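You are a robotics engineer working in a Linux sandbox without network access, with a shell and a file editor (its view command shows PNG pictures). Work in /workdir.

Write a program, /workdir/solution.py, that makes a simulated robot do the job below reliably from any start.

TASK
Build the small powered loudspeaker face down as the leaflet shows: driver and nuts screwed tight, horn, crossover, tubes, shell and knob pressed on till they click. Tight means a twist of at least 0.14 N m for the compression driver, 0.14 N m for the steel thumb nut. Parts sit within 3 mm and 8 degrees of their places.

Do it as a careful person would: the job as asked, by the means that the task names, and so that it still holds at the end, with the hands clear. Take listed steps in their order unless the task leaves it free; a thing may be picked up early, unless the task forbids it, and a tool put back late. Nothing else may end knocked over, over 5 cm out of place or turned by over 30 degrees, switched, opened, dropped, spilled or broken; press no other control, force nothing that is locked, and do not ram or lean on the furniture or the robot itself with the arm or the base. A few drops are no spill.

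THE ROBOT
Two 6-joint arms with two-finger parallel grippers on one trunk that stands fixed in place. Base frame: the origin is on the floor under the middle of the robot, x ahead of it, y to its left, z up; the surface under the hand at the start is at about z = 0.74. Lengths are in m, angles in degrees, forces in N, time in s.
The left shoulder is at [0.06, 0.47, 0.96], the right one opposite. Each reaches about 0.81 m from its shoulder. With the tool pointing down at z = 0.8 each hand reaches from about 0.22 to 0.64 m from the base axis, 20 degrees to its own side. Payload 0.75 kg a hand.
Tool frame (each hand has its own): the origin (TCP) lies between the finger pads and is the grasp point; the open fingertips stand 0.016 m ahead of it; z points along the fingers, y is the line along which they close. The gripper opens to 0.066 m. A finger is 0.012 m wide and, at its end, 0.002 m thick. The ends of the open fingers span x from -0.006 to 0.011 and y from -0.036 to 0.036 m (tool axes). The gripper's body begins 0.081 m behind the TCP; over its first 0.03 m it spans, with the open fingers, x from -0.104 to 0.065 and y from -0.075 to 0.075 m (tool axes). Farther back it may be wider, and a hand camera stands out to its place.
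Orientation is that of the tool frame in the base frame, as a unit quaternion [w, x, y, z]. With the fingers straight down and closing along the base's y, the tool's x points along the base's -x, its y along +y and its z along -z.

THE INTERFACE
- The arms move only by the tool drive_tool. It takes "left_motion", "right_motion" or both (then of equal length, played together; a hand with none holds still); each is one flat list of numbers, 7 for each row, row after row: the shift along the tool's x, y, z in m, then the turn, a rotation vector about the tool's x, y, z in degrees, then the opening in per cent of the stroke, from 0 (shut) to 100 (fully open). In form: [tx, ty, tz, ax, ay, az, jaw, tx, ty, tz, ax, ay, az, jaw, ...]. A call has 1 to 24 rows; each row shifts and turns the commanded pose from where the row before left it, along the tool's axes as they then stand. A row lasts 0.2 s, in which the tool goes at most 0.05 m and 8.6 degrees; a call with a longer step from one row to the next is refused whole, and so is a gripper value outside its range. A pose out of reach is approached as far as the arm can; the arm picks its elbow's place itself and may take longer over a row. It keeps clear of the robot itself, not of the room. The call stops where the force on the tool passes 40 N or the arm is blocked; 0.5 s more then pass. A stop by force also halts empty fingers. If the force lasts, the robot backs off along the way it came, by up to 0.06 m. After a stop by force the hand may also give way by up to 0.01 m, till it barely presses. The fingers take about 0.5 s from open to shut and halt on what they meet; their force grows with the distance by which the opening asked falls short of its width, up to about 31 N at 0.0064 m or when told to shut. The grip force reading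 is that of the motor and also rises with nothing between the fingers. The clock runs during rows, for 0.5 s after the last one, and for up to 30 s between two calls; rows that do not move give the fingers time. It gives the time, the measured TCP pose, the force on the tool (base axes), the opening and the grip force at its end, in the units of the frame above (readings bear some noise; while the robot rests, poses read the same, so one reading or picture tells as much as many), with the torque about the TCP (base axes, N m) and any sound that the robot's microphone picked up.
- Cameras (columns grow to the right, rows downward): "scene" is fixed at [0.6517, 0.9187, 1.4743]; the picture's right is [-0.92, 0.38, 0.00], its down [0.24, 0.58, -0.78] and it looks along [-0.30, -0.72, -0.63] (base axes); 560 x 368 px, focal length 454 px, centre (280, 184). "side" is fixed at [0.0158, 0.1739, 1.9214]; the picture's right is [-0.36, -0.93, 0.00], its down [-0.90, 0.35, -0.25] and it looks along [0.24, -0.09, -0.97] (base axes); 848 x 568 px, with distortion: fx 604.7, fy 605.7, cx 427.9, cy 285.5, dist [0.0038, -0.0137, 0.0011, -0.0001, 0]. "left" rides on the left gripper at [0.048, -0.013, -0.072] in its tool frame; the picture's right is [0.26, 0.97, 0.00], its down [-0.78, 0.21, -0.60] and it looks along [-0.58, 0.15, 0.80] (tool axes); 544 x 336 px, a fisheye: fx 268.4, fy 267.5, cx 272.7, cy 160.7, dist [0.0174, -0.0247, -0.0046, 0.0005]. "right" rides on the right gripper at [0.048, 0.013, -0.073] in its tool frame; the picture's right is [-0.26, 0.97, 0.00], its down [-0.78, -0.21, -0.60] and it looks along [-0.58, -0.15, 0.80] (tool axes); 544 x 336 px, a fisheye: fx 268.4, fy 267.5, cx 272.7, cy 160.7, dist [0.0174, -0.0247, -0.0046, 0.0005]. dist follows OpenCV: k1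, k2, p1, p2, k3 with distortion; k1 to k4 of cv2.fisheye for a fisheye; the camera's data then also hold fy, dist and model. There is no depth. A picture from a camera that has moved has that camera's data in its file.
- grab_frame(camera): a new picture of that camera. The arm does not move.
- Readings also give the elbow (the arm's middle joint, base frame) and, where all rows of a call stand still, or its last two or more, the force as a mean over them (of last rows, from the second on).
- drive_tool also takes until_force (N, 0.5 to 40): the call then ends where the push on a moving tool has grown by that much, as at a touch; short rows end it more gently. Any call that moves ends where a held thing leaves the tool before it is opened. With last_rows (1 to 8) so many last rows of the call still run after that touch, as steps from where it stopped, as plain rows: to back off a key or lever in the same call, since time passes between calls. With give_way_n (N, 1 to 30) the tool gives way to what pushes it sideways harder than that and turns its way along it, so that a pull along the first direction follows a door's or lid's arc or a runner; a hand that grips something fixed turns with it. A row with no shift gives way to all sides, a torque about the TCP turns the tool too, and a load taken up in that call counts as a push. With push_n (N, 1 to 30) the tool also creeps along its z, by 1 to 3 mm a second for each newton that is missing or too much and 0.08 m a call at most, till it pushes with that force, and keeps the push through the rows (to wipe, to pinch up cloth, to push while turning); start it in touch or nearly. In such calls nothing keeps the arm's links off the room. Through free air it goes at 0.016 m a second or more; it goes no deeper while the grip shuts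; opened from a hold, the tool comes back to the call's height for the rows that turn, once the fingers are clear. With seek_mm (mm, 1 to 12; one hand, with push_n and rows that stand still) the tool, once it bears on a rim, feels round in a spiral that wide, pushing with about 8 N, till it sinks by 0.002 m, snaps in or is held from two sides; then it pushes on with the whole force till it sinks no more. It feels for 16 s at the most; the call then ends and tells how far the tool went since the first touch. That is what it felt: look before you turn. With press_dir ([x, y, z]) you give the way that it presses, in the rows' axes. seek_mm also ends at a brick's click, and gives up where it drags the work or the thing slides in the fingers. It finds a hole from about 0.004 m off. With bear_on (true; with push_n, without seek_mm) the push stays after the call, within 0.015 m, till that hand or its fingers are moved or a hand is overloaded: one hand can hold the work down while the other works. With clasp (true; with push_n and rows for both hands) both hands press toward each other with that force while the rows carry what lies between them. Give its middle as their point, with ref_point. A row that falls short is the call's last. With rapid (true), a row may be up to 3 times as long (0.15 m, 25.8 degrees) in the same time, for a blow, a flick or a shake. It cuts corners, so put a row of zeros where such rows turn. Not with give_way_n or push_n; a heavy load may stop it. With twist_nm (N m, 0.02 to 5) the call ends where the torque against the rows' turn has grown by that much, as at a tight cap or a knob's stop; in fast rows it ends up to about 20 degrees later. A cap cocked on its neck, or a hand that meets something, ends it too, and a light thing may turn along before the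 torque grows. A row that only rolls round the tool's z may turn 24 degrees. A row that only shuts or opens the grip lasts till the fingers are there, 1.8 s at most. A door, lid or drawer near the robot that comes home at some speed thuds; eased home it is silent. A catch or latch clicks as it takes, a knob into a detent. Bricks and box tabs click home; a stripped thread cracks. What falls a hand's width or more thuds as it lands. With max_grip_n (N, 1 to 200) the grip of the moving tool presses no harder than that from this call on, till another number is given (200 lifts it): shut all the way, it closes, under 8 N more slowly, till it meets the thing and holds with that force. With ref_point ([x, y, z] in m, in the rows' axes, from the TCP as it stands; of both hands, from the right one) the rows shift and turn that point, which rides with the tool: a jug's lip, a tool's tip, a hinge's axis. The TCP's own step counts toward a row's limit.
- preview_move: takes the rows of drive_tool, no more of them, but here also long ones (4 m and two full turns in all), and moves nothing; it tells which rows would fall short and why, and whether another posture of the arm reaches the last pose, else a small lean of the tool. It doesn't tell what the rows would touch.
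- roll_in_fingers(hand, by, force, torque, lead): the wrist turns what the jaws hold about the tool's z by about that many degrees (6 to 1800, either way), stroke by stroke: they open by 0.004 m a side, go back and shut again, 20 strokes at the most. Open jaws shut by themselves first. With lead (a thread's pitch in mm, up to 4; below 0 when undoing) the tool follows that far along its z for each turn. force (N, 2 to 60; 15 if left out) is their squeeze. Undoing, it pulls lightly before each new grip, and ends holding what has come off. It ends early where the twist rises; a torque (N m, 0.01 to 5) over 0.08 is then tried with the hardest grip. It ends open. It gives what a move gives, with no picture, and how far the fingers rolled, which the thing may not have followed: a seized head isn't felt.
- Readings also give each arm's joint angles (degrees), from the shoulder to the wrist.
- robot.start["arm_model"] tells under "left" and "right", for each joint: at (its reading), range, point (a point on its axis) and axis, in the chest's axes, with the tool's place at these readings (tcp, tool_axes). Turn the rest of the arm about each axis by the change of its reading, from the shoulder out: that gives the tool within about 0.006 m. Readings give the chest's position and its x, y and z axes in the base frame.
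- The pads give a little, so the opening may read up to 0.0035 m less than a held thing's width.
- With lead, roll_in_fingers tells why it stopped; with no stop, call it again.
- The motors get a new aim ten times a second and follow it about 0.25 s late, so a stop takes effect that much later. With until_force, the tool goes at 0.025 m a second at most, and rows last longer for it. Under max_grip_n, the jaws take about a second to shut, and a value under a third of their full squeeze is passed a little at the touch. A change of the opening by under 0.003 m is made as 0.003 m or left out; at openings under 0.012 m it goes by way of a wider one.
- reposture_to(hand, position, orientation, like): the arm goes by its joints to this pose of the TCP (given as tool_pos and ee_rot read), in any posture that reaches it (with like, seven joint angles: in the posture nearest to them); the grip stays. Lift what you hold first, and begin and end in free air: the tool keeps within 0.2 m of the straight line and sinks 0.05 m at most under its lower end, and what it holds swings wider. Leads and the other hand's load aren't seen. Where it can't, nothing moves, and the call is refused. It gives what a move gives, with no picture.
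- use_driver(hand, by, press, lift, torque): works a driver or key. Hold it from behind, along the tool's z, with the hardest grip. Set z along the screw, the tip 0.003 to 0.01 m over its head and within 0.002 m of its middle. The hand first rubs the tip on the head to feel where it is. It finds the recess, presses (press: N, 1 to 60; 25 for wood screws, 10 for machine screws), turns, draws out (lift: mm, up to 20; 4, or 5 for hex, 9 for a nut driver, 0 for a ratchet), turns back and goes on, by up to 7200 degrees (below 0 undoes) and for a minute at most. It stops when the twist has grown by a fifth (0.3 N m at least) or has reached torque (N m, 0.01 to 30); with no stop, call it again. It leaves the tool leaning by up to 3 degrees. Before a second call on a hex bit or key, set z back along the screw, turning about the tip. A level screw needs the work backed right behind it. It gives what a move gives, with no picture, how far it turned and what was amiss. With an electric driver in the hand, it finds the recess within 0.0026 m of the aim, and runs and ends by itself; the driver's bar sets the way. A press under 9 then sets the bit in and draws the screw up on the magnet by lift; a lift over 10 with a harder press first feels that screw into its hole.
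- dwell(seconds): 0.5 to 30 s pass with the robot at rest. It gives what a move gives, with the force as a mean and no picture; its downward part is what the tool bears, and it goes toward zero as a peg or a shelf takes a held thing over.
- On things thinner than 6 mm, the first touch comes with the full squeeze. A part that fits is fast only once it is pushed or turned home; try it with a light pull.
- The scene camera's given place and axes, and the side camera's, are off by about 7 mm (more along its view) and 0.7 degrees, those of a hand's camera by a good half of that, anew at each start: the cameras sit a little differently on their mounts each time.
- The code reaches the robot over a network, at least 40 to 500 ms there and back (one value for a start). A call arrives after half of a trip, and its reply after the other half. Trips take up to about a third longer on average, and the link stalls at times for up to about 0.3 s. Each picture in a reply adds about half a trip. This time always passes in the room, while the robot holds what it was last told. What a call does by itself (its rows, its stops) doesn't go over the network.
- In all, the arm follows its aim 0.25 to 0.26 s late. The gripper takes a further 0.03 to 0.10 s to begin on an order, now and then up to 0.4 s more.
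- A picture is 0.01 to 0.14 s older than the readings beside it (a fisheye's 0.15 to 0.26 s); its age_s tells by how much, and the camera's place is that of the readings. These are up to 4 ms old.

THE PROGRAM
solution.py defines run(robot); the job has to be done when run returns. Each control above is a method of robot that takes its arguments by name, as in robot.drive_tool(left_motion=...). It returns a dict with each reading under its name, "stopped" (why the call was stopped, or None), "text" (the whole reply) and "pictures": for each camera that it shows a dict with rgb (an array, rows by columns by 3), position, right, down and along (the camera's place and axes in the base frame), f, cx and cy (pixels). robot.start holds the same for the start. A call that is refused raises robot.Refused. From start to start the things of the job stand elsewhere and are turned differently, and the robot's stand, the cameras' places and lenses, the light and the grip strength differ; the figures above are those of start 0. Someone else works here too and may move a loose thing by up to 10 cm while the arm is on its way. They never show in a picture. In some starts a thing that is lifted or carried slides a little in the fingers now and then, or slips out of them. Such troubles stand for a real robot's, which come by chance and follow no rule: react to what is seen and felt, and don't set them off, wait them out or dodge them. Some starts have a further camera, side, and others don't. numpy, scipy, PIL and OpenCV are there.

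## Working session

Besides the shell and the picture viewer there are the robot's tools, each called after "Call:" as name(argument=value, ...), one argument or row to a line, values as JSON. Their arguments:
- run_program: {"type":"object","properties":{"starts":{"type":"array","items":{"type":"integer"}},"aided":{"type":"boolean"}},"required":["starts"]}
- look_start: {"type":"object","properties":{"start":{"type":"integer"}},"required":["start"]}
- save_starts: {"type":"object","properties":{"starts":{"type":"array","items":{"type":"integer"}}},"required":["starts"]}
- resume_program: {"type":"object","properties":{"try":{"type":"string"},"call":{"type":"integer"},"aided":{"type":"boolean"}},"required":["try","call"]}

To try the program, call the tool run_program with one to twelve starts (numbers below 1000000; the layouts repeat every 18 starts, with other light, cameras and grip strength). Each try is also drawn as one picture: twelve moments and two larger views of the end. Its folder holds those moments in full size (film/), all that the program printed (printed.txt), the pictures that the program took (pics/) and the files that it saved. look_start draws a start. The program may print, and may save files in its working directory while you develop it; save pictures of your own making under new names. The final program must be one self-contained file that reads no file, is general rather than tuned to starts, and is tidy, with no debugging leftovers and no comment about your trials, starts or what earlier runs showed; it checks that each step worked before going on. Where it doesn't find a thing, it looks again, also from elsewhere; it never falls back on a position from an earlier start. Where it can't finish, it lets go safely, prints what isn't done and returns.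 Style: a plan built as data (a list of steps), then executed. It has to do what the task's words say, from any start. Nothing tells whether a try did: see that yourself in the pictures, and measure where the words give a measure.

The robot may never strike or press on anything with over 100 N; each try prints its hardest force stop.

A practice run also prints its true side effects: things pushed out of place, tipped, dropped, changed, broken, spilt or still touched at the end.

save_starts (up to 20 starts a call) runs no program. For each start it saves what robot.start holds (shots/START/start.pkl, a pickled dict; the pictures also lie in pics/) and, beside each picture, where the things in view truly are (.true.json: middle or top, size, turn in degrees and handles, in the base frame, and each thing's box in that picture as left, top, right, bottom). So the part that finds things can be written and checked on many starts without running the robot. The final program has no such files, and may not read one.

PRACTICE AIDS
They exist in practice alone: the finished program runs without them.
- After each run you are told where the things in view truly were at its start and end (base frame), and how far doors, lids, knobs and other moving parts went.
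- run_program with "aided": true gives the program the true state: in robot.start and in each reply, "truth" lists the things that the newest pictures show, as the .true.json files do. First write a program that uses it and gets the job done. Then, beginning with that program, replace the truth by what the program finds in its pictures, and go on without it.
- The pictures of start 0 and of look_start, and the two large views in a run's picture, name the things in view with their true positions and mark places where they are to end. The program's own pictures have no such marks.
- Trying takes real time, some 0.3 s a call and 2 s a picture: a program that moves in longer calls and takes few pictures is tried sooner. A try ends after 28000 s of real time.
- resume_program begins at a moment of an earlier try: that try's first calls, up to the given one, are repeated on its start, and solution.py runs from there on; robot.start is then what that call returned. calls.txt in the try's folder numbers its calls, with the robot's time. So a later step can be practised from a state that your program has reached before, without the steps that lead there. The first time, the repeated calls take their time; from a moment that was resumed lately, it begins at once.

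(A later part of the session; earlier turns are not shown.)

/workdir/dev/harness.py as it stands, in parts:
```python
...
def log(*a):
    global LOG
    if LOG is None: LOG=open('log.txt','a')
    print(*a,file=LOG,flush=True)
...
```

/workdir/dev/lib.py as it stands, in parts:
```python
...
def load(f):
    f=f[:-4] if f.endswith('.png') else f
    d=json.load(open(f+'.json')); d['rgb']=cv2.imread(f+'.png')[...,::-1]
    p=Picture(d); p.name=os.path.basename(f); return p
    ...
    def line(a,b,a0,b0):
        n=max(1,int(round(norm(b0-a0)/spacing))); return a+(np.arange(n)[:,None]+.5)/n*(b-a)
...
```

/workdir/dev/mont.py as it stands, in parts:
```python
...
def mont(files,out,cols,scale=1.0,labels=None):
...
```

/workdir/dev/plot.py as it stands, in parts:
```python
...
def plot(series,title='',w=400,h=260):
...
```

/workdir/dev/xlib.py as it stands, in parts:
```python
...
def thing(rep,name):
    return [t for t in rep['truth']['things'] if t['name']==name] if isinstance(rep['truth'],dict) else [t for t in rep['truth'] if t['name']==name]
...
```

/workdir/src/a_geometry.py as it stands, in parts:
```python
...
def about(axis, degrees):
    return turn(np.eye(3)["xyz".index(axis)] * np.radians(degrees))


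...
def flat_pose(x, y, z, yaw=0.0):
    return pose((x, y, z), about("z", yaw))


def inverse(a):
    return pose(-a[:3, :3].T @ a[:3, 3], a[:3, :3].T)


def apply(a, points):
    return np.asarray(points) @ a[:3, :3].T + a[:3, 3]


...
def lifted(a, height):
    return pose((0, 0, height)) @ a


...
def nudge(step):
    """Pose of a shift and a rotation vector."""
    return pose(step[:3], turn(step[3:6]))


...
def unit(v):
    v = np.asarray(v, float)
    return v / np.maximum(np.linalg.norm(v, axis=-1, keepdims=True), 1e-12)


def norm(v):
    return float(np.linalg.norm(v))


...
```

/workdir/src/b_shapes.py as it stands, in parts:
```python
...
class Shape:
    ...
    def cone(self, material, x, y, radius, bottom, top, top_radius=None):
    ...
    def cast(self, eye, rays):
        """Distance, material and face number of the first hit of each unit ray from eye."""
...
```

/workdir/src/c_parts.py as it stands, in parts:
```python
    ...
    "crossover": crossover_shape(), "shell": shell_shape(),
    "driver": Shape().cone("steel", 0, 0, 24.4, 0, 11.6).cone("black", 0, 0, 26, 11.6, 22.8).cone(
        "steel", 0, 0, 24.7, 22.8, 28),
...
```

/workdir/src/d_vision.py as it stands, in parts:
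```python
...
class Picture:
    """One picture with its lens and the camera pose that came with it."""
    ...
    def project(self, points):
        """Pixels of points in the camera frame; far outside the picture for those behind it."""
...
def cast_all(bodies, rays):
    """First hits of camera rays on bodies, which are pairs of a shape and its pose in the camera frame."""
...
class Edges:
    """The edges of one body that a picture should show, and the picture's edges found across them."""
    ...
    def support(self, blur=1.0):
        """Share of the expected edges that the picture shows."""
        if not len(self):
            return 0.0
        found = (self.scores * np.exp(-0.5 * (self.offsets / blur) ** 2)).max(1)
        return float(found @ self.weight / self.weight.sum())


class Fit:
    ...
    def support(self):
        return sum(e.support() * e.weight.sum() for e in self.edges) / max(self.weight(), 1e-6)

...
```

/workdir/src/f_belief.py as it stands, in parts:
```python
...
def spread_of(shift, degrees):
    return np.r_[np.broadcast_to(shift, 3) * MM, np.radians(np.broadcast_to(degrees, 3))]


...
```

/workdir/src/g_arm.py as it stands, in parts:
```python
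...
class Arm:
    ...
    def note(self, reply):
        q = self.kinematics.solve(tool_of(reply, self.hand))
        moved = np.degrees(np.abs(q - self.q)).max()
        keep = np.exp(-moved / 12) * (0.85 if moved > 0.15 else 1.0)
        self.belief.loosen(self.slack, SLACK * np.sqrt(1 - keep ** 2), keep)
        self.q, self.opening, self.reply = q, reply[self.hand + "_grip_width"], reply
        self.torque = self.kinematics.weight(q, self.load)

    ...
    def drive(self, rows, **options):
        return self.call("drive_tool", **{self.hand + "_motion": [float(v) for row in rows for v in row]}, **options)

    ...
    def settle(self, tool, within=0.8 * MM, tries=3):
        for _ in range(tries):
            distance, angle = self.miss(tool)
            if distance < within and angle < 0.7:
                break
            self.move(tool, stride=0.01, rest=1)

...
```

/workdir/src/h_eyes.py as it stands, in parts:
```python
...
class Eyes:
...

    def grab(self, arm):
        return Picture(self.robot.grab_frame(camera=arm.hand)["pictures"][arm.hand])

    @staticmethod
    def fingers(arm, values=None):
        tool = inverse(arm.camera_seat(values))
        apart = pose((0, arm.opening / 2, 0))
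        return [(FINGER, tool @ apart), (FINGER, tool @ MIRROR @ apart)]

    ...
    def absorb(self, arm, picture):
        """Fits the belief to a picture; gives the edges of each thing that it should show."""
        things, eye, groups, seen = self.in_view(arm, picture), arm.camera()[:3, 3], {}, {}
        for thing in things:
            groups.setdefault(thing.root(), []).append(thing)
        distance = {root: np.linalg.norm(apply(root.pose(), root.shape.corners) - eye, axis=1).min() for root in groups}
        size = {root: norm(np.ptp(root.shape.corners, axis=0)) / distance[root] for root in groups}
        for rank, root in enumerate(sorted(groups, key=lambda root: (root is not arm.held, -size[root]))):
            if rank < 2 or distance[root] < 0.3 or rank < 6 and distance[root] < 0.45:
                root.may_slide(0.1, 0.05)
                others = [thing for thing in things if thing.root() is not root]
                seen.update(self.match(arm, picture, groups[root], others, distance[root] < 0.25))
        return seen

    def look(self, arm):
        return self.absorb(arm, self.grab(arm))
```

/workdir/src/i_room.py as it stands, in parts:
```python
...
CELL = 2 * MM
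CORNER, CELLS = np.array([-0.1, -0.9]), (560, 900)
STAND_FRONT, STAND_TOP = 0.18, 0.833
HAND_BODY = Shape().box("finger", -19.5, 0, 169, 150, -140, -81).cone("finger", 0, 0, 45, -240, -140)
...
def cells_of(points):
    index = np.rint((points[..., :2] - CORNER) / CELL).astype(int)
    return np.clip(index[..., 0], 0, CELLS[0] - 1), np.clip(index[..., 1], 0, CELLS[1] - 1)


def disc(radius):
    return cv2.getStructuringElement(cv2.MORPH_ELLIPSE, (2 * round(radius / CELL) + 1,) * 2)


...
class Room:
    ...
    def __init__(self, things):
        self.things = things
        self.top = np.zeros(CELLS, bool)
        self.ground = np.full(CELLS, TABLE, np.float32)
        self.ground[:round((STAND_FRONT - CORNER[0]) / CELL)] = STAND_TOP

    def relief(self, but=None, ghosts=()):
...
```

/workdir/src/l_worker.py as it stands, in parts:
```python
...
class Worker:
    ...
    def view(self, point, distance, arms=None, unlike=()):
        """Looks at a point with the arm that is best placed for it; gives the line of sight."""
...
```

```bash
cd /workdir; cat > src/ia_survey.py <<'EOF'
# ---------------------------------------------------------------- finding things

# Log of red and of blue over green, less those of the table, and their spreads.
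HUES = {
    "table": (0, 0, 0.04, 0.04), "neutral": (0.16, 0.14, 0.06, 0.06), "wood": (0.37, -0.21, 0.07, 0.07),
    "yellow": (0.27, -0.6, 0.1, 0.22), "red": (1.0, 0, 0.28, 0.1), "orange": (0.68, -0.39, 0.13, 0.15),
    "blue": (-0.32, 0.65, 0.17, 0.17), "green": (-0.38, -0.25, 0.18, 0.1),
}
LOOKS = [*HUES, "dark", "as expected"]
ALIKE = {"brass": "yellow", "copper": "yellow", "black": "dark", "shell": "dark", "finger": "dark"}
LOOK_OF = np.array([LOOKS.index(ALIKE.get(m, m if m in HUES else "neutral")) for m in MATERIALS])
PLOT, LAYER, BORDER = 4 * MM, 6 * MM, 56
PLOTS = np.stack(np.meshgrid(np.arange(0.16, 0.9, PLOT), np.arange(-0.72, 0.72, PLOT), indexing="ij"), -1)


def looks_of(picture):
    """How far each pixel has each look, and whether it tells anything."""
    logs = np.log(picture.smooth + 8)
    hue, light = logs[..., ::2] - logs[..., 1:2], logs.max(-1)
    burnt = picture.smooth.max(-1) > 250
    greenish = (np.abs(hue + (0.19, 0.15)) < (0.12, 0.11)).all(-1) & (light > np.percentile(light, 90) - 0.7)
    clean = greenish & ~burnt
    hue = hue - (np.median(hue[clean], 0) if clean.sum() > 500 else (-0.18, -0.15))
    mat = (greenish | burnt).astype(np.float32) + 1e-4
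    level = cv2.blur(cv2.blur(light * mat, (61, 61)), (61, 61)) / cv2.blur(cv2.blur(mat, (61, 61)), (61, 61))
    odds = np.stack([(1 + (np.square((hue[..., 0] - r) / dr) + np.square((hue[..., 1] - b) / db)) / 4) ** -3
                     / np.sqrt(dr * db) for r, b, dr, db in HUES.values()], -1)
    dark = 1 / (1 + np.exp(np.minimum((light - level + 0.65) / 0.12, 20)))
    odds[..., 0] *= 1 - dark
    odds /= odds.sum(-1, keepdims=True)
    return np.dstack([odds, dark]).astype(np.float32), ~(burnt & (level > np.log(245))) & (picture.usable > 0)


def template(shape, place):
    """Some plots of a body as seen from above and round it: offsets, heights and looks."""
    corners = apply(place, shape.corners)
    span = np.arange(-1, 2)[:, None] * 0 + int(np.abs(corners[:, :2]).max() / PLOT) + 4
    index = np.stack(np.meshgrid(*[np.arange(-span[0, 0], span[0, 0] + 1)] * 2, indexing="ij"), -1)
    eye = np.array([0, 0, 20.0])
    rays = unit(np.c_[index.reshape(-1, 2) * PLOT, np.full(index.size // 2, -eye[2])])
    depth, material, _ = shape.cast(apply(inverse(place), eye), rays @ place[:3, :3])
    inside = np.isfinite(depth)
    near = cv2.dilate(inside.reshape(index.shape[:2]).astype(np.uint8), disc(2.2 * CELL)).ravel() > 0
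    height = np.where(inside, eye[2] + np.nan_to_num(depth, posinf=0) * rays[:, 2], 0)
    look = np.where(inside, LOOK_OF[material], len(LOOKS) - 1)
    groups = {}
    for kind in np.unique(look[near]):
        chosen = np.flatnonzero(near & (look == kind))
        if len(chosen) > 5:
            chosen = np.random.default_rng(0).permutation(chosen)[:80 if kind == len(LOOKS) - 1 else 40]
            groups[kind] = np.c_[index.reshape(-1, 2)[chosen] * PLOT, height[chosen]]
    return groups


class Survey:
    """Pictures from known places, laid over each other on level planes above the table."""

    def __init__(self, pictures, things):
        self.pictures, self.things, self.layers, self.evidence = pictures, list(things), {}, []
        for picture in pictures:
            looks, telling = looks_of(picture)
            rows, columns = np.indices((picture.height // 2, picture.width // 2)) * 2 + 0.5
            rays = picture.rays(np.stack([columns, rows], -1).reshape(-1, 2))
            material = cast_all(self.bodies(picture), rays)[1].reshape(rows.shape).repeat(2, 0).repeat(2, 1)
            telling &= cv2.dilate((material == MATERIALS.index("finger")).astype(np.uint8), np.ones((9, 9))) == 0
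            expected = np.take_along_axis(looks, LOOK_OF[material][..., None], -1)
            evidence = np.dstack([looks * (1 - expected * (material > 0)[..., None]), expected, np.ones_like(expected)])
            self.evidence.append((evidence * telling[..., None]).astype(np.float32))

    def bodies(self, picture):
        camera = inverse(picture.pose)
        return [*picture.fingers, *((thing.shape, camera @ thing.pose()) for thing in self.things)]

    def layer(self, number):
        """The share of each look at each plot, so many layers over the table."""
        if number not in self.layers:
            total = np.zeros((*PLOTS.shape[:2], len(LOOKS) + 1), np.float32)
            points = np.dstack([PLOTS, np.full(PLOTS.shape[:2], TABLE + number * LAYER)])
            for picture, evidence in zip(self.pictures, self.evidence):
                seen = apply(inverse(picture.pose), points)
                weight = (0.35 ** 2 / np.square(seen).sum(-1, keepdims=True)) ** 1.5
                total += cv2.remap(evidence, picture.project(seen).astype(np.float32), None, cv2.INTER_LINEAR) * weight
            shares = total[..., :-1] / (total[..., -1:] + 0.03)
            self.layers[number] = np.pad(shares.transpose(2, 0, 1), ((0, 0), (BORDER, BORDER), (BORDER, BORDER)))
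        return self.layers[number]

    def scores(self, groups, yaw, floor):
        """How well a template fits at each plot."""
        product = np.ones(PLOTS.shape[:2], np.float32)
        for look, points in groups.items():
            offsets = np.rint(apply(flat_pose(0, 0, floor, yaw), points) / (PLOT, PLOT, LAYER)).astype(int)
            product *= sum(self.layer(k)[look, BORDER + i:, BORDER + j:][:len(product), :product.shape[1]]
                           for i, j, k in offsets) / len(offsets)
        return product ** (1 / len(groups))

    def guesses(self, kind, rests, floor=0.0, count=12):
        """The likeliest poses of a part, best first, with their scores; a rest is a pose and its number of yaws."""
        best, which, places = np.zeros(PLOTS.shape[:2], np.float32), np.zeros(PLOTS.shape[:2], int), []
        for rest, yaws in rests:
            groups = template(SHAPES[kind], rest)
            for yaw in yaws:
                score = self.scores(groups, yaw, floor)
                which[score > best], best = len(places), np.maximum(best, score)
                places.append(flat_pose(0, 0, TABLE + floor, yaw) @ rest)
        peaks = sorted(map(tuple, np.argwhere((best >= cv2.dilate(best, np.ones((7, 7)))) & (best > 0.15))), key=lambda p: -best[p])
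        return [(pose((*PLOTS[p], 0)) @ places[which[p]], float(best[p])) for p in peaks[:count]]

    def confirm(self, kind, place):
        """Fits a part to the pictures that show it best; gives its pose and the share of its edges that they show."""
        shape, views, steps, supports = SHAPES[kind], [], [], []
        for picture in self.pictures:
            edges = Edges(picture, shape, inverse(picture.pose) @ place, self.bodies(picture), 8)
            views.append((edges.weight.sum(), picture))
        pivot = pose(place[:3, 3])
        for _, picture in sorted(views, key=lambda view: -view[0])[:4]:
            def scene_of(step):
                body = shape, inverse(picture.pose) @ pivot @ nudge(step) @ inverse(pivot) @ place
                return [(picture, [body], self.bodies(picture), "table")]

            fit = Fit(scene_of, np.diag(spread_of((4, 4, 1.5), (1, 1, 5)) ** 2), 3.0)
            if fit.settle():
                steps.append(fit.values * (1, 1, 0, 0, 0, 1))
                supports.append(fit.support())
        if not steps:
            return place, 0.0
        step = np.average(steps, 0, np.square(supports) + 1e-6)
        return pivot @ nudge(step) @ inverse(pivot) @ place, float(np.mean(sorted(supports)[-3:]))
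EOF
cd dev; cat > d2.py <<'EOF'
from harness import *
class T_:
    def __init__(s,k,T): s.kind=k; s.shape=SHAPES[k]; s.T=T
    def pose(s): return s.T
def rests(k):
    h=HANDLING[k]
    if k=='tube': return [(pose((-.0275,0,.0133),about('y',90)),range(0,180,12))]
    return [(np.eye(4),[0] if h.turns==ROUND else range(0,360//h.turns,9))]
def one(s):
    out,things,scene=pickle.load(open(f'/tmp/cal{s}.pkl','rb')); pics=[]
    for data,cam,f0,f1 in out:
        p=Picture(data); p.pose=cam; p.fingers=[(FINGER,f0),(FINGER,f1)]; pics.append(p)
    t0=time.time(); S=Survey(pics,[T_(k,T) for k,T in things if k=='baffle']); line=[]
    for k in SHAPES:
        if k=='baffle': continue
        tr=[apply(T,SHAPES[k].corners.mean(0)) for kk,T in things if kk==k]; res=[]
        for T,sc in S.guesses(k,rests(k),count=len(tr)+1):
            T2,sup=S.confirm(k,T); d=min(norm(apply(T2,SHAPES[k].corners.mean(0))-t) for t in tr)
            res.append(f"{'' if d<.008 else 'X'}{sc*100:.0f}/{sup*100:.0f}")
        line.append(k[:3]+' '+','.join(res))
    print(s,'%.0fs'%(time.time()-t0),' '.join(line),flush=True)
    L=S.layer(0)[:,BORDER:-BORDER,BORDER:-BORDER]; M=S.layer(4)[:,BORDER:-BORDER,BORDER:-BORDER]
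    return np.hstack([np.dstack([L[8],L[0],L[9]]),np.dstack([M[1],M[0],M[8]])])[::-1,::-1].clip(0,1)*255
if __name__=='__main__':
    from multiprocessing import Pool
    ims=Pool(2).map(one,list(map(int,sys.argv[1:])),1); mont([i.astype(np.uint8) for i in ims],'/workdir/view/a.png',2)
EOF
OMP_NUM_THREADS=1 python3 d2.py 0 1 5 9 17 8
```

```text
0 6s woo 81/83,X30/11 amp 71/85,X46/22 hor 67/74,X50/21 cro 72/67,X46/22 she 30/69,30/69 dri X62/23,X62/25 nut 84/85,82/79,82/88,X79/25,79/77 kno 72/77,X54/6 tub 71/72,69/89,X26/7
1 6s woo 78/85,X28/8 amp 76/81,X40/23 hor 65/76,X48/23 cro 72/74,X46/39 she 38/74,X35/7 dri X62/27,X60/26 nut 83/87,82/80,X82/17,81/79,X81/28 kno 75/51,X53/21 tub 71/81,70/68,X47/8
5 5s woo 77/84,X32/21 amp 77/71,X53/33 hor 68/78,X49/20 cro 73/74,X48/29 she 49/74,X49/14 dri X63/28,X59/36 nut 80/78,79/82,X79/23,78/74,78/76 kno 71/78,X46/25 tub 71/83,69/77,X27/12
9 5s woo 78/86,X30/34 amp 81/83,X53/42 hor 66/78,X45/23 cro 76/77,X51/28 she X40/5,X39/33 dri X64/35,X63/27 nut 80/71,80/81,X80/42,78/84,X74/46 kno 72/81,X54/21 tub 70/75,69/57,X34/11
17 5s woo 79/83,X30/20 amp 78/78,X50/39 hor 66/79,X49/17 cro 77/80,X52/32 she 31/55,X29/11 dri X64/25,X62/22 nut 84/76,81/74,81/70,79/68,X73/44 kno 63/77,X44/22 tub 69/93,66/87,X39/10
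8 5s woo 79/84,X28/19 amp 73/79,X39/42 hor 67/73,X46/22 cro 75/75,X50/28 she 47/68,X45/35 dri X60/24,X60/26 nut X81/29,80/81,79/84,79/78,76/73 kno 75/73,X49/20 tub 71/77,69/73,X30/4
```

View /workdir/view/a.png

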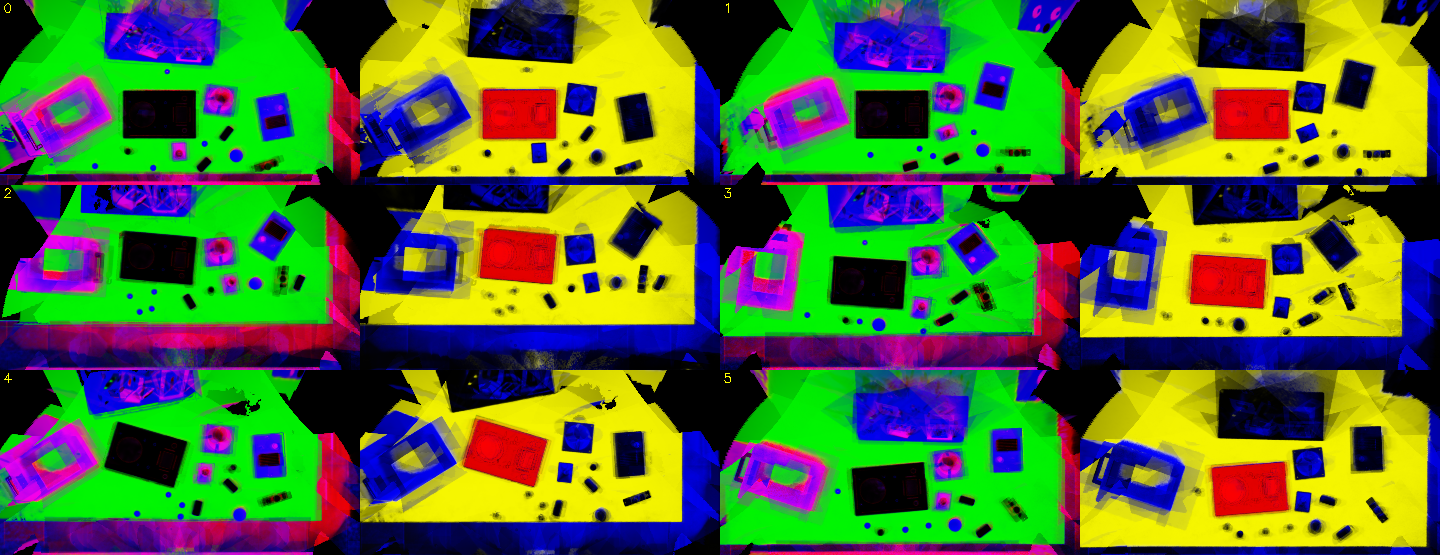

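```bash
cd /workdir; python3 - <<'EOF'
import re
p='src/c_parts.py'; s=open(p).read()
s=s.replace('.cone("black", 0, 0, 26, 11.6, 22.8)','.cone("grey", 0, 0, 26, 11.6, 22.8)'); open(p,'w').write(s)

p='src/ia_survey.py'; s=open(p).read()
a=s.index('def template'); 
s=s[:a]+'''def template(bodies):
    """For each look, some points on the top of bodies or on the ground round them."""
    span = int(max(np.abs(apply(place, shape.corners)[:, :2]).max() for shape, place in bodies) / PLOT) + 4
    flat = (np.indices((2 * span + 1,) * 2).reshape(2, -1).T - span) * PLOT
    rays = unit(np.c_[flat, np.full(len(flat), -FAR_ABOVE)])
    depth, material, _ = cast_all([(shape, lifted(place, -FAR_ABOVE)) for shape, place in bodies], rays)
    inside = np.isfinite(depth)
    near = cv2.dilate(inside.reshape(2 * span + 1, -1).astype(np.uint8), np.ones((5, 5))).ravel() > 0
    points = np.c_[flat, np.where(inside, FAR_ABOVE + depth * rays[:, 2], 0)]
    look, chance = np.where(inside, LOOK_OF[material], EXPECTED), np.random.default_rng(0)
    groups = {kind: chance.permutation(points[near & (look == kind)]) for kind in np.unique(look)}
    return {kind: some[:80 if kind == EXPECTED else 40] for kind, some in groups.items() if len(some) > 5}


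def placed(bodies, place):
    return [(shape, place @ own) for shape, own in bodies]


class Survey:
    """Pictures from known places, laid over each other on level planes above the table."""

    def __init__(self, pictures, things):
        self.pictures, self.things, self.layers, self.evidence = pictures, things, {}, []
        for picture in pictures:
            looks, telling = looks_of(picture)
            rows, columns = np.indices((picture.height // 2, picture.width // 2)) * 2 + 0.5
            rays = picture.rays(np.stack([columns, rows], -1).reshape(-1, 2))
            material = cast_all(self.known(picture), rays)[1].reshape(rows.shape).repeat(2, 0).repeat(2, 1)
            telling &= cv2.dilate((material == MATERIALS.index("finger")).astype(np.uint8), np.ones((9, 9))) == 0
            expected = np.take_along_axis(looks, LOOK_OF[material][..., None], -1)
            evidence = np.dstack([looks * (1 - expected * (material > 0)[..., None]), expected, np.ones_like(expected)])
            self.evidence.append((evidence * telling[..., None]).astype(np.float32))

    def known(self, picture):
        return picture.fingers + placed([(thing.shape, thing.pose()) for thing in self.things], inverse(picture.pose))

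    def layer(self, number):
        """The share of each look at each plot, so many layers over the table."""
        if number not in self.layers:
            total = np.zeros((*PLOTS.shape[:2], len(LOOKS) + 1), np.float32)
            points = np.dstack([PLOTS, np.full(PLOTS.shape[:2], TABLE + number * LAYER)])
            for picture, evidence in zip(self.pictures, self.evidence):
                seen = apply(inverse(picture.pose), points)
                weight = (0.35 ** 2 / np.square(seen).sum(-1, keepdims=True)) ** 1.5
                total += cv2.remap(evidence, picture.project(seen).astype(np.float32), None, cv2.INTER_LINEAR) * weight
            shares = (total[..., :-1] + 0.2 * 0.02) / (total[..., -1:] + 0.02)
            self.layers[number] = np.pad(shares.transpose(2, 0, 1), ((0, 0), (BORDER, BORDER), (BORDER, BORDER)))
        return self.layers[number]

    def scores(self, groups, place):
        """How well a template fits, at each plot, when it is turned and raised by a pose."""
        product = np.ones(PLOTS.shape[:2], np.float32)
        for look, points in groups.items():
            offsets = np.rint(apply(place, points) / (PLOT, PLOT, LAYER)).astype(int)
            product *= sum(self.layer(k)[look, BORDER + i:, BORDER + j:][:len(product), :product.shape[1]]
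                           for i, j, k in offsets) / len(offsets)
        return product ** (1 / len(groups))

    def guesses(self, bodies, rests, floor=0.0, allowed=True):
        """The likeliest poses of bodies with their scores, best first; a rest is a pose with its distinct yaws."""
        best, which, places = np.zeros(PLOTS.shape[:2], np.float32), np.zeros(PLOTS.shape[:2], int), []
        for rest, yaws in rests:
            groups = template(placed(bodies, rest))
            for yaw in yaws:
                score = self.scores(groups, flat_pose(0, 0, floor, yaw)) * allowed
                which[score > best], best = len(places), np.maximum(best, score)
                places.append(flat_pose(0, 0, TABLE + floor, yaw) @ rest)
        peaks = map(tuple, np.argwhere((best >= cv2.dilate(best, np.ones((7, 7)))) & (best > 0.3)))
        return [(float(best[p]), pose((*PLOTS[p], 0)) @ places[which[p]]) for p in sorted(peaks, key=lambda p: -best[p])]

    def confirm(self, bodies, place, but=()):
        """Fits bodies to the pictures that show most of them; gives the share of their edges shown, and their pose."""
        pivot, views, steps, supports = pose(place[:3, 3]), [], [], []

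        def moved(step):
            return pivot @ nudge(step) @ inverse(pivot) @ place

        for picture in self.pictures:
            others = [body for body, thing in zip(self.known(picture), (None, None, *self.things)) if thing not in but]
            edges = [Edges(picture, *body, others, 8) for body in placed(bodies, inverse(picture.pose) @ place)]
            views.append((sum(e.weight.sum() for e in edges), picture, others))
        views.sort(key=lambda view: -view[0])
        for weight, picture, others in views[:4]:
            fit = Fit(lambda step: [(picture, placed(bodies, inverse(picture.pose) @ moved(step)), others, "table")],
                      np.diag(spread_of((4, 4, 1.5), (1, 1, 5)) ** 2), 3.0)
            if weight > 0.4 * views[0][0] and fit.settle():
                steps.append(fit.values * (1, 1, 0, 0, 0, 1))
                supports.append(fit.support())
        if not steps:
            return np.nan, place
        return float(np.mean(sorted(supports)[-3:])), moved(np.average(steps, 0, np.square(supports) + 1e-6))

    def chart(self, room):
        """Marks the table top in the room, and as tall all that is on it and is no part of the job."""
        plots = ((np.dstack(np.indices(CELLS)) * CELL + CORNER - PLOTS[0, 0]) / PLOT + BORDER)[..., ::-1]
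        table, expected = (cv2.remap(self.layer(0)[look], plots.astype(np.float32), None, cv2.INTER_LINEAR)
                           for look in (0, EXPECTED))
        table = cv2.morphologyEx((table > 0.6).astype(np.uint8), cv2.MORPH_OPEN, disc(0.02))
        top = cv2.fillConvexPoly(np.zeros_like(table), cv2.convexHull(cv2.findNonZero(table)), 1)
        parts = np.zeros_like(table)
        for thing in self.things:
            cells = np.stack(cells_of(apply(thing.pose(), thing.shape.corners))[::-1], 1)
            cv2.fillConvexPoly(parts, cv2.convexHull(cells.astype(np.int32)), 1)
        strange = np.maximum.accumulate(top, 0) & (expected < 0.4) & (cv2.dilate(parts, disc(0.02)) == 0)
        strange = cv2.morphologyEx(strange.astype(np.uint8), cv2.MORPH_OPEN, disc(0.02)) > 0
        room.furnish((top > 0) & ~strange, np.where(strange, TALL, TABLE))
'''
s=s.replace('PLOT, LAYER, BORDER = 4 * MM, 6 * MM, 56','EXPECTED = len(LOOKS) - 1\nPLOT, LAYER, BORDER, FAR_ABOVE = 4 * MM, 6 * MM, 56, 20.0')
open(p,'w').write(s)

p='src/i_room.py'; s=open(p).read()
s=s.replace('STAND_FRONT, STAND_TOP = 0.18, 0.833','STAND_FRONT, STAND_TOP, TALL = 0.18, 0.833, 0.99')
s=s.replace('''        self.top = np.zeros(CELLS, bool)
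        self.ground = np.full(CELLS, TABLE, np.float32)
        self.ground[:round((STAND_FRONT - CORNER[0]) / CELL)] = STAND_TOP
''','''        self.top, self.ground = np.zeros(CELLS, bool), np.full(CELLS, TALL, np.float32)

    def furnish(self, top, heights):
        self.top, self.ground = top, heights.astype(np.float32)
        self.ground[:round((STAND_FRONT - CORNER[0]) / CELL)] = STAND_TOP
''')
open(p,'w').write(s)

p='src/h_eyes.py'; s=open(p).read()
s=s.replace('''    def grab(self, arm):
        return Picture(self.robot.grab_frame(camera=arm.hand)["pictures"][arm.hand])
''','''    def snap(self, arm, reply=None):
        """The hand camera's picture in a reply, or a new one, with what is known of how it was taken."""
        picture = Picture((reply or self.robot.grab_frame(camera=arm.hand))["pictures"][arm.hand])
        picture.arm, picture.reading = arm, arm.reply
        return picture
''')
s=s.replace('''        return seen

    def look(self, arm):
        return self.absorb(arm, self.grab(arm))
''','''        picture.pose, picture.fingers = arm.camera(), self.fingers(arm)
        return seen

    def look(self, arm):
        return self.absorb(arm, self.snap(arm))

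    def review(self, pictures):
        """Fits the belief to earlier pictures."""
        for picture in pictures:
            now = picture.arm.reply
            picture.arm.note(picture.reading)
            self.absorb(picture.arm, picture)
            picture.arm.note(now)
''')
open(p,'w').write(s)
EOF
grep -n "def note" -A8 src/g_arm.py
```

```text
34:    def note(self, reply):
35-        q = self.kinematics.solve(tool_of(reply, self.hand))
36-        moved = np.degrees(np.abs(q - self.q)).max()
37-        keep = np.exp(-moved / 12) * (0.85 if moved > 0.15 else 1.0)
38-        self.belief.loosen(self.slack, SLACK * np.sqrt(1 - keep ** 2), keep)
39-        self.q, self.opening, self.reply = q, reply[self.hand + "_grip_width"], reply
40-        self.torque = self.kinematics.weight(q, self.load)
41-
42-    def slots(self):
```

```bash
cd /workdir; grep -h "twist_nm" runs/014_start0/log.txt runs/015_start4/log.txt runs/014_start4/log.txt | sed -E 's/pos=\[[^]]*\] //; s/drive_tool //; s/_motion//' | cut -c1-230 | awk 'NR%3==0 || /STOP/' | head -40; grep -h heard runs/016_start4/log.txt | cut -c1-300; python3 - <<'EOF'
import pickle
for s in (0,4,8,10):
    f=open(f'/workdir/runs/015_start{s}/calls.pkl','rb'); g=[]
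    try:
        while 1:
            c=pickle.load(f); g.append((c[3]['left_finger_force'],c[3]['right_finger_force']))
    except EOFError: pass
    print(s,max(a for a,b in g),max(b for a,b in g),list(c[3]) if s==0 else '')
EOF
```

```text
  #174 t=319.7 {'left': 17, 'twist_nm': 0.1} F=[-1.2, 2.5, 2.6] M=[-0.06, -0.06, 0.06] w=0.0189 g=10.0  
  #195 t=366.1 {'left': 17, 'twist_nm': 0.1} F=[-0.8, 2.3, -0.1] M=[0.18, -0.03, 0.05] w=0.019 g=11.4  
  #202 t=381.3 {'left': 17, 'twist_nm': 0.1} F=[0.6, 0.6, -0.1] M=[0.03, 0.0, -0.15] w=0.019 g=11.5 STOP stopped in row 15 (left hand): the torque grew by the amount asked; the commanded pose is now the measured one 
  #204 t=385.6 {'left': 13, 'twist_nm': 0.22} F=[-0.8, -0.7, 1.3] M=[-0.01, 0.08, -0.08] w=0.0186 g=31.1 STOP stopped in row 6 (left hand): the torque grew by the amount asked; the commanded pose is now the measured one 
  #207 t=389.3 {'left': 13, 'twist_nm': 0.22} F=[-0.4, -0.5, -0.9] M=[0.02, 0.05, -0.11] w=0.0186 g=31.2 STOP stopped in row 4 (left hand): the torque grew by the amount asked; the commanded pose is now the measured one 
  #263 t=480.1 {'left': 16, 'twist_nm': 0.1} F=[1.6, -0.3, 5.0] M=[0.08, 0.0, 0.01] w=0.0192 g=11.1  
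  #284 t=520.1 {'left': 16, 'twist_nm': 0.1} F=[-1.5, 1.8, 2.4] M=[-0.12, -0.01, 0.04] w=0.0189 g=11.3  
  #291 t=533.4 {'left': 16, 'twist_nm': 0.1} F=[0.0, -1.5, -1.2] M=[0.02, -0.02, 0.0] w=0.019 g=11.7 STOP stopped in row 15 (left hand): the torque grew by the amount asked; the commanded pose is now the measured one 
  #298 t=543.5 {'left': 16, 'twist_nm': 0.1} F=[1.0, -0.6, 0.7] M=[-0.11, 0.0, -0.01] w=0.019 g=9.4 STOP stopped in row 2 (left hand): the torque grew by the amount asked; the commanded pose is now the measured one 
  #300 t=546.6 {'left': 13, 'twist_nm': 0.22} F=[0.4, -1.0, -0.1] M=[0.01, 0.09, -0.11] w=0.0186 g=30.8 STOP stopped in row 4 (left hand): the torque grew by the amount asked; the commanded pose is now the measured one 
  #303 t=550.3 {'left': 13, 'twist_nm': 0.22} F=[-0.2, -1.0, 0.3] M=[-0.01, 0.06, -0.08] w=0.0186 g=30.8 STOP stopped in row 3 (left hand): the torque grew by the amount asked; the commanded pose is now the measured one 
  #404 t=718.8 {'right': 17, 'twist_nm': 0.1} F=[-2.9, -3.5, 0.5] M=[0.12, 0.02, 0.03] w=0.0515 g=11.4  stops so far: 2, the hardest at 42 N
  #418 t=746.6 {'right': 17, 'twist_nm': 0.1} F=[0.7, 2.3, 1.8] M=[-0.05, 0.11, -0.23] w=0.0515 g=12.8 STOP stopped in row 7 (right hand): the torque grew by the amount asked; the commanded pose is now the measured one stops so fa
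  #420 t=750.0 {'right': 13, 'twist_nm': 0.22} F=[0.4, 0.9, 1.5] M=[0.01, 0.18, 0.03] w=0.0512 g=30.0 STOP stopped in row 5 (right hand): the torque grew by the amount asked; the commanded pose is now the measured one stops so far
  #423 t=754.6 {'right': 13, 'twist_nm': 0.22} F=[1.4, 1.0, 0.1] M=[0.05, 0.03, -0.29] w=0.051 g=31.0 STOP stopped in row 4 (right hand): the torque grew by the amount asked; the commanded pose is now the measured one stops so far
  #277 t=516.6 {'left': 21, 'twist_nm': 0.1} F=[-2.1, 0.6, 2.9] M=[0.0, 0.03, 0.07] w=0.0189 g=14.2  
  #298 t=566.7 {'left': 21, 'twist_nm': 0.1} F=[1.5, -3.3, -0.2] M=[-0.04, -0.04, 0.05] w=0.0189 g=14.3  
  #312 t=597.3 {'left': 21, 'twist_nm': 0.1} F=[0.2, 0.1, -0.5] M=[-0.04, -0.04, -0.2] w=0.0189 g=14.8 STOP stopped in row 20 (left hand): the torque grew by the amount asked; the commanded pose is now the measured one 
  #318 t=612.0 {'left': 24, 'twist_nm': 0.25} F=[0.4, 0.1, -0.6] M=[-0.09, -0.15, 0.05] w=0.0186 g=33.1 STOP stopped in row 21 (left hand): the torque grew by the amount asked; the commanded pose is now the measured one 
  #326 t=621.8 {'left': 24, 'twist_nm': 0.25} F=[-0.2, -0.3, 0.1] M=[-0.04, -0.1, 0.01] w=0.0192 g=32.7 STOP stopped in row 5 (left hand): the torque grew by the amount asked; the commanded pose is now the measured one 
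  #183 t=336.9 drive_tool {'left_motion': 5} pos=[0.3736, 0.1725, 0.8684] F=[-1.8, 2.2, 21.1] M=[0.0, 0.01, -0.01] w=0.0 g=25.6  heard: snap
0 31.6 31.6 ['stopped', 'clock', 'left_tool_pos', 'left_ee_rot', 'left_wrist_force', 'left_mean force', 'left_moment', 'left_grip_width', 'left_finger_force', 'left_joint angles', 'left_elbow', 'right_tool_pos', 'right_ee_rot', 'right_wrist_force', 'right_mean force', 'right_moment', 'right_grip_width', 'right_finger_force', 'right_joint angles', 'right_elbow', "left joints allow a turn about the tool's z of", 'chest position', 'chest axes']
4 33.8 33.8 
8 31.6 22.9 
10 33.2 33.5 
```

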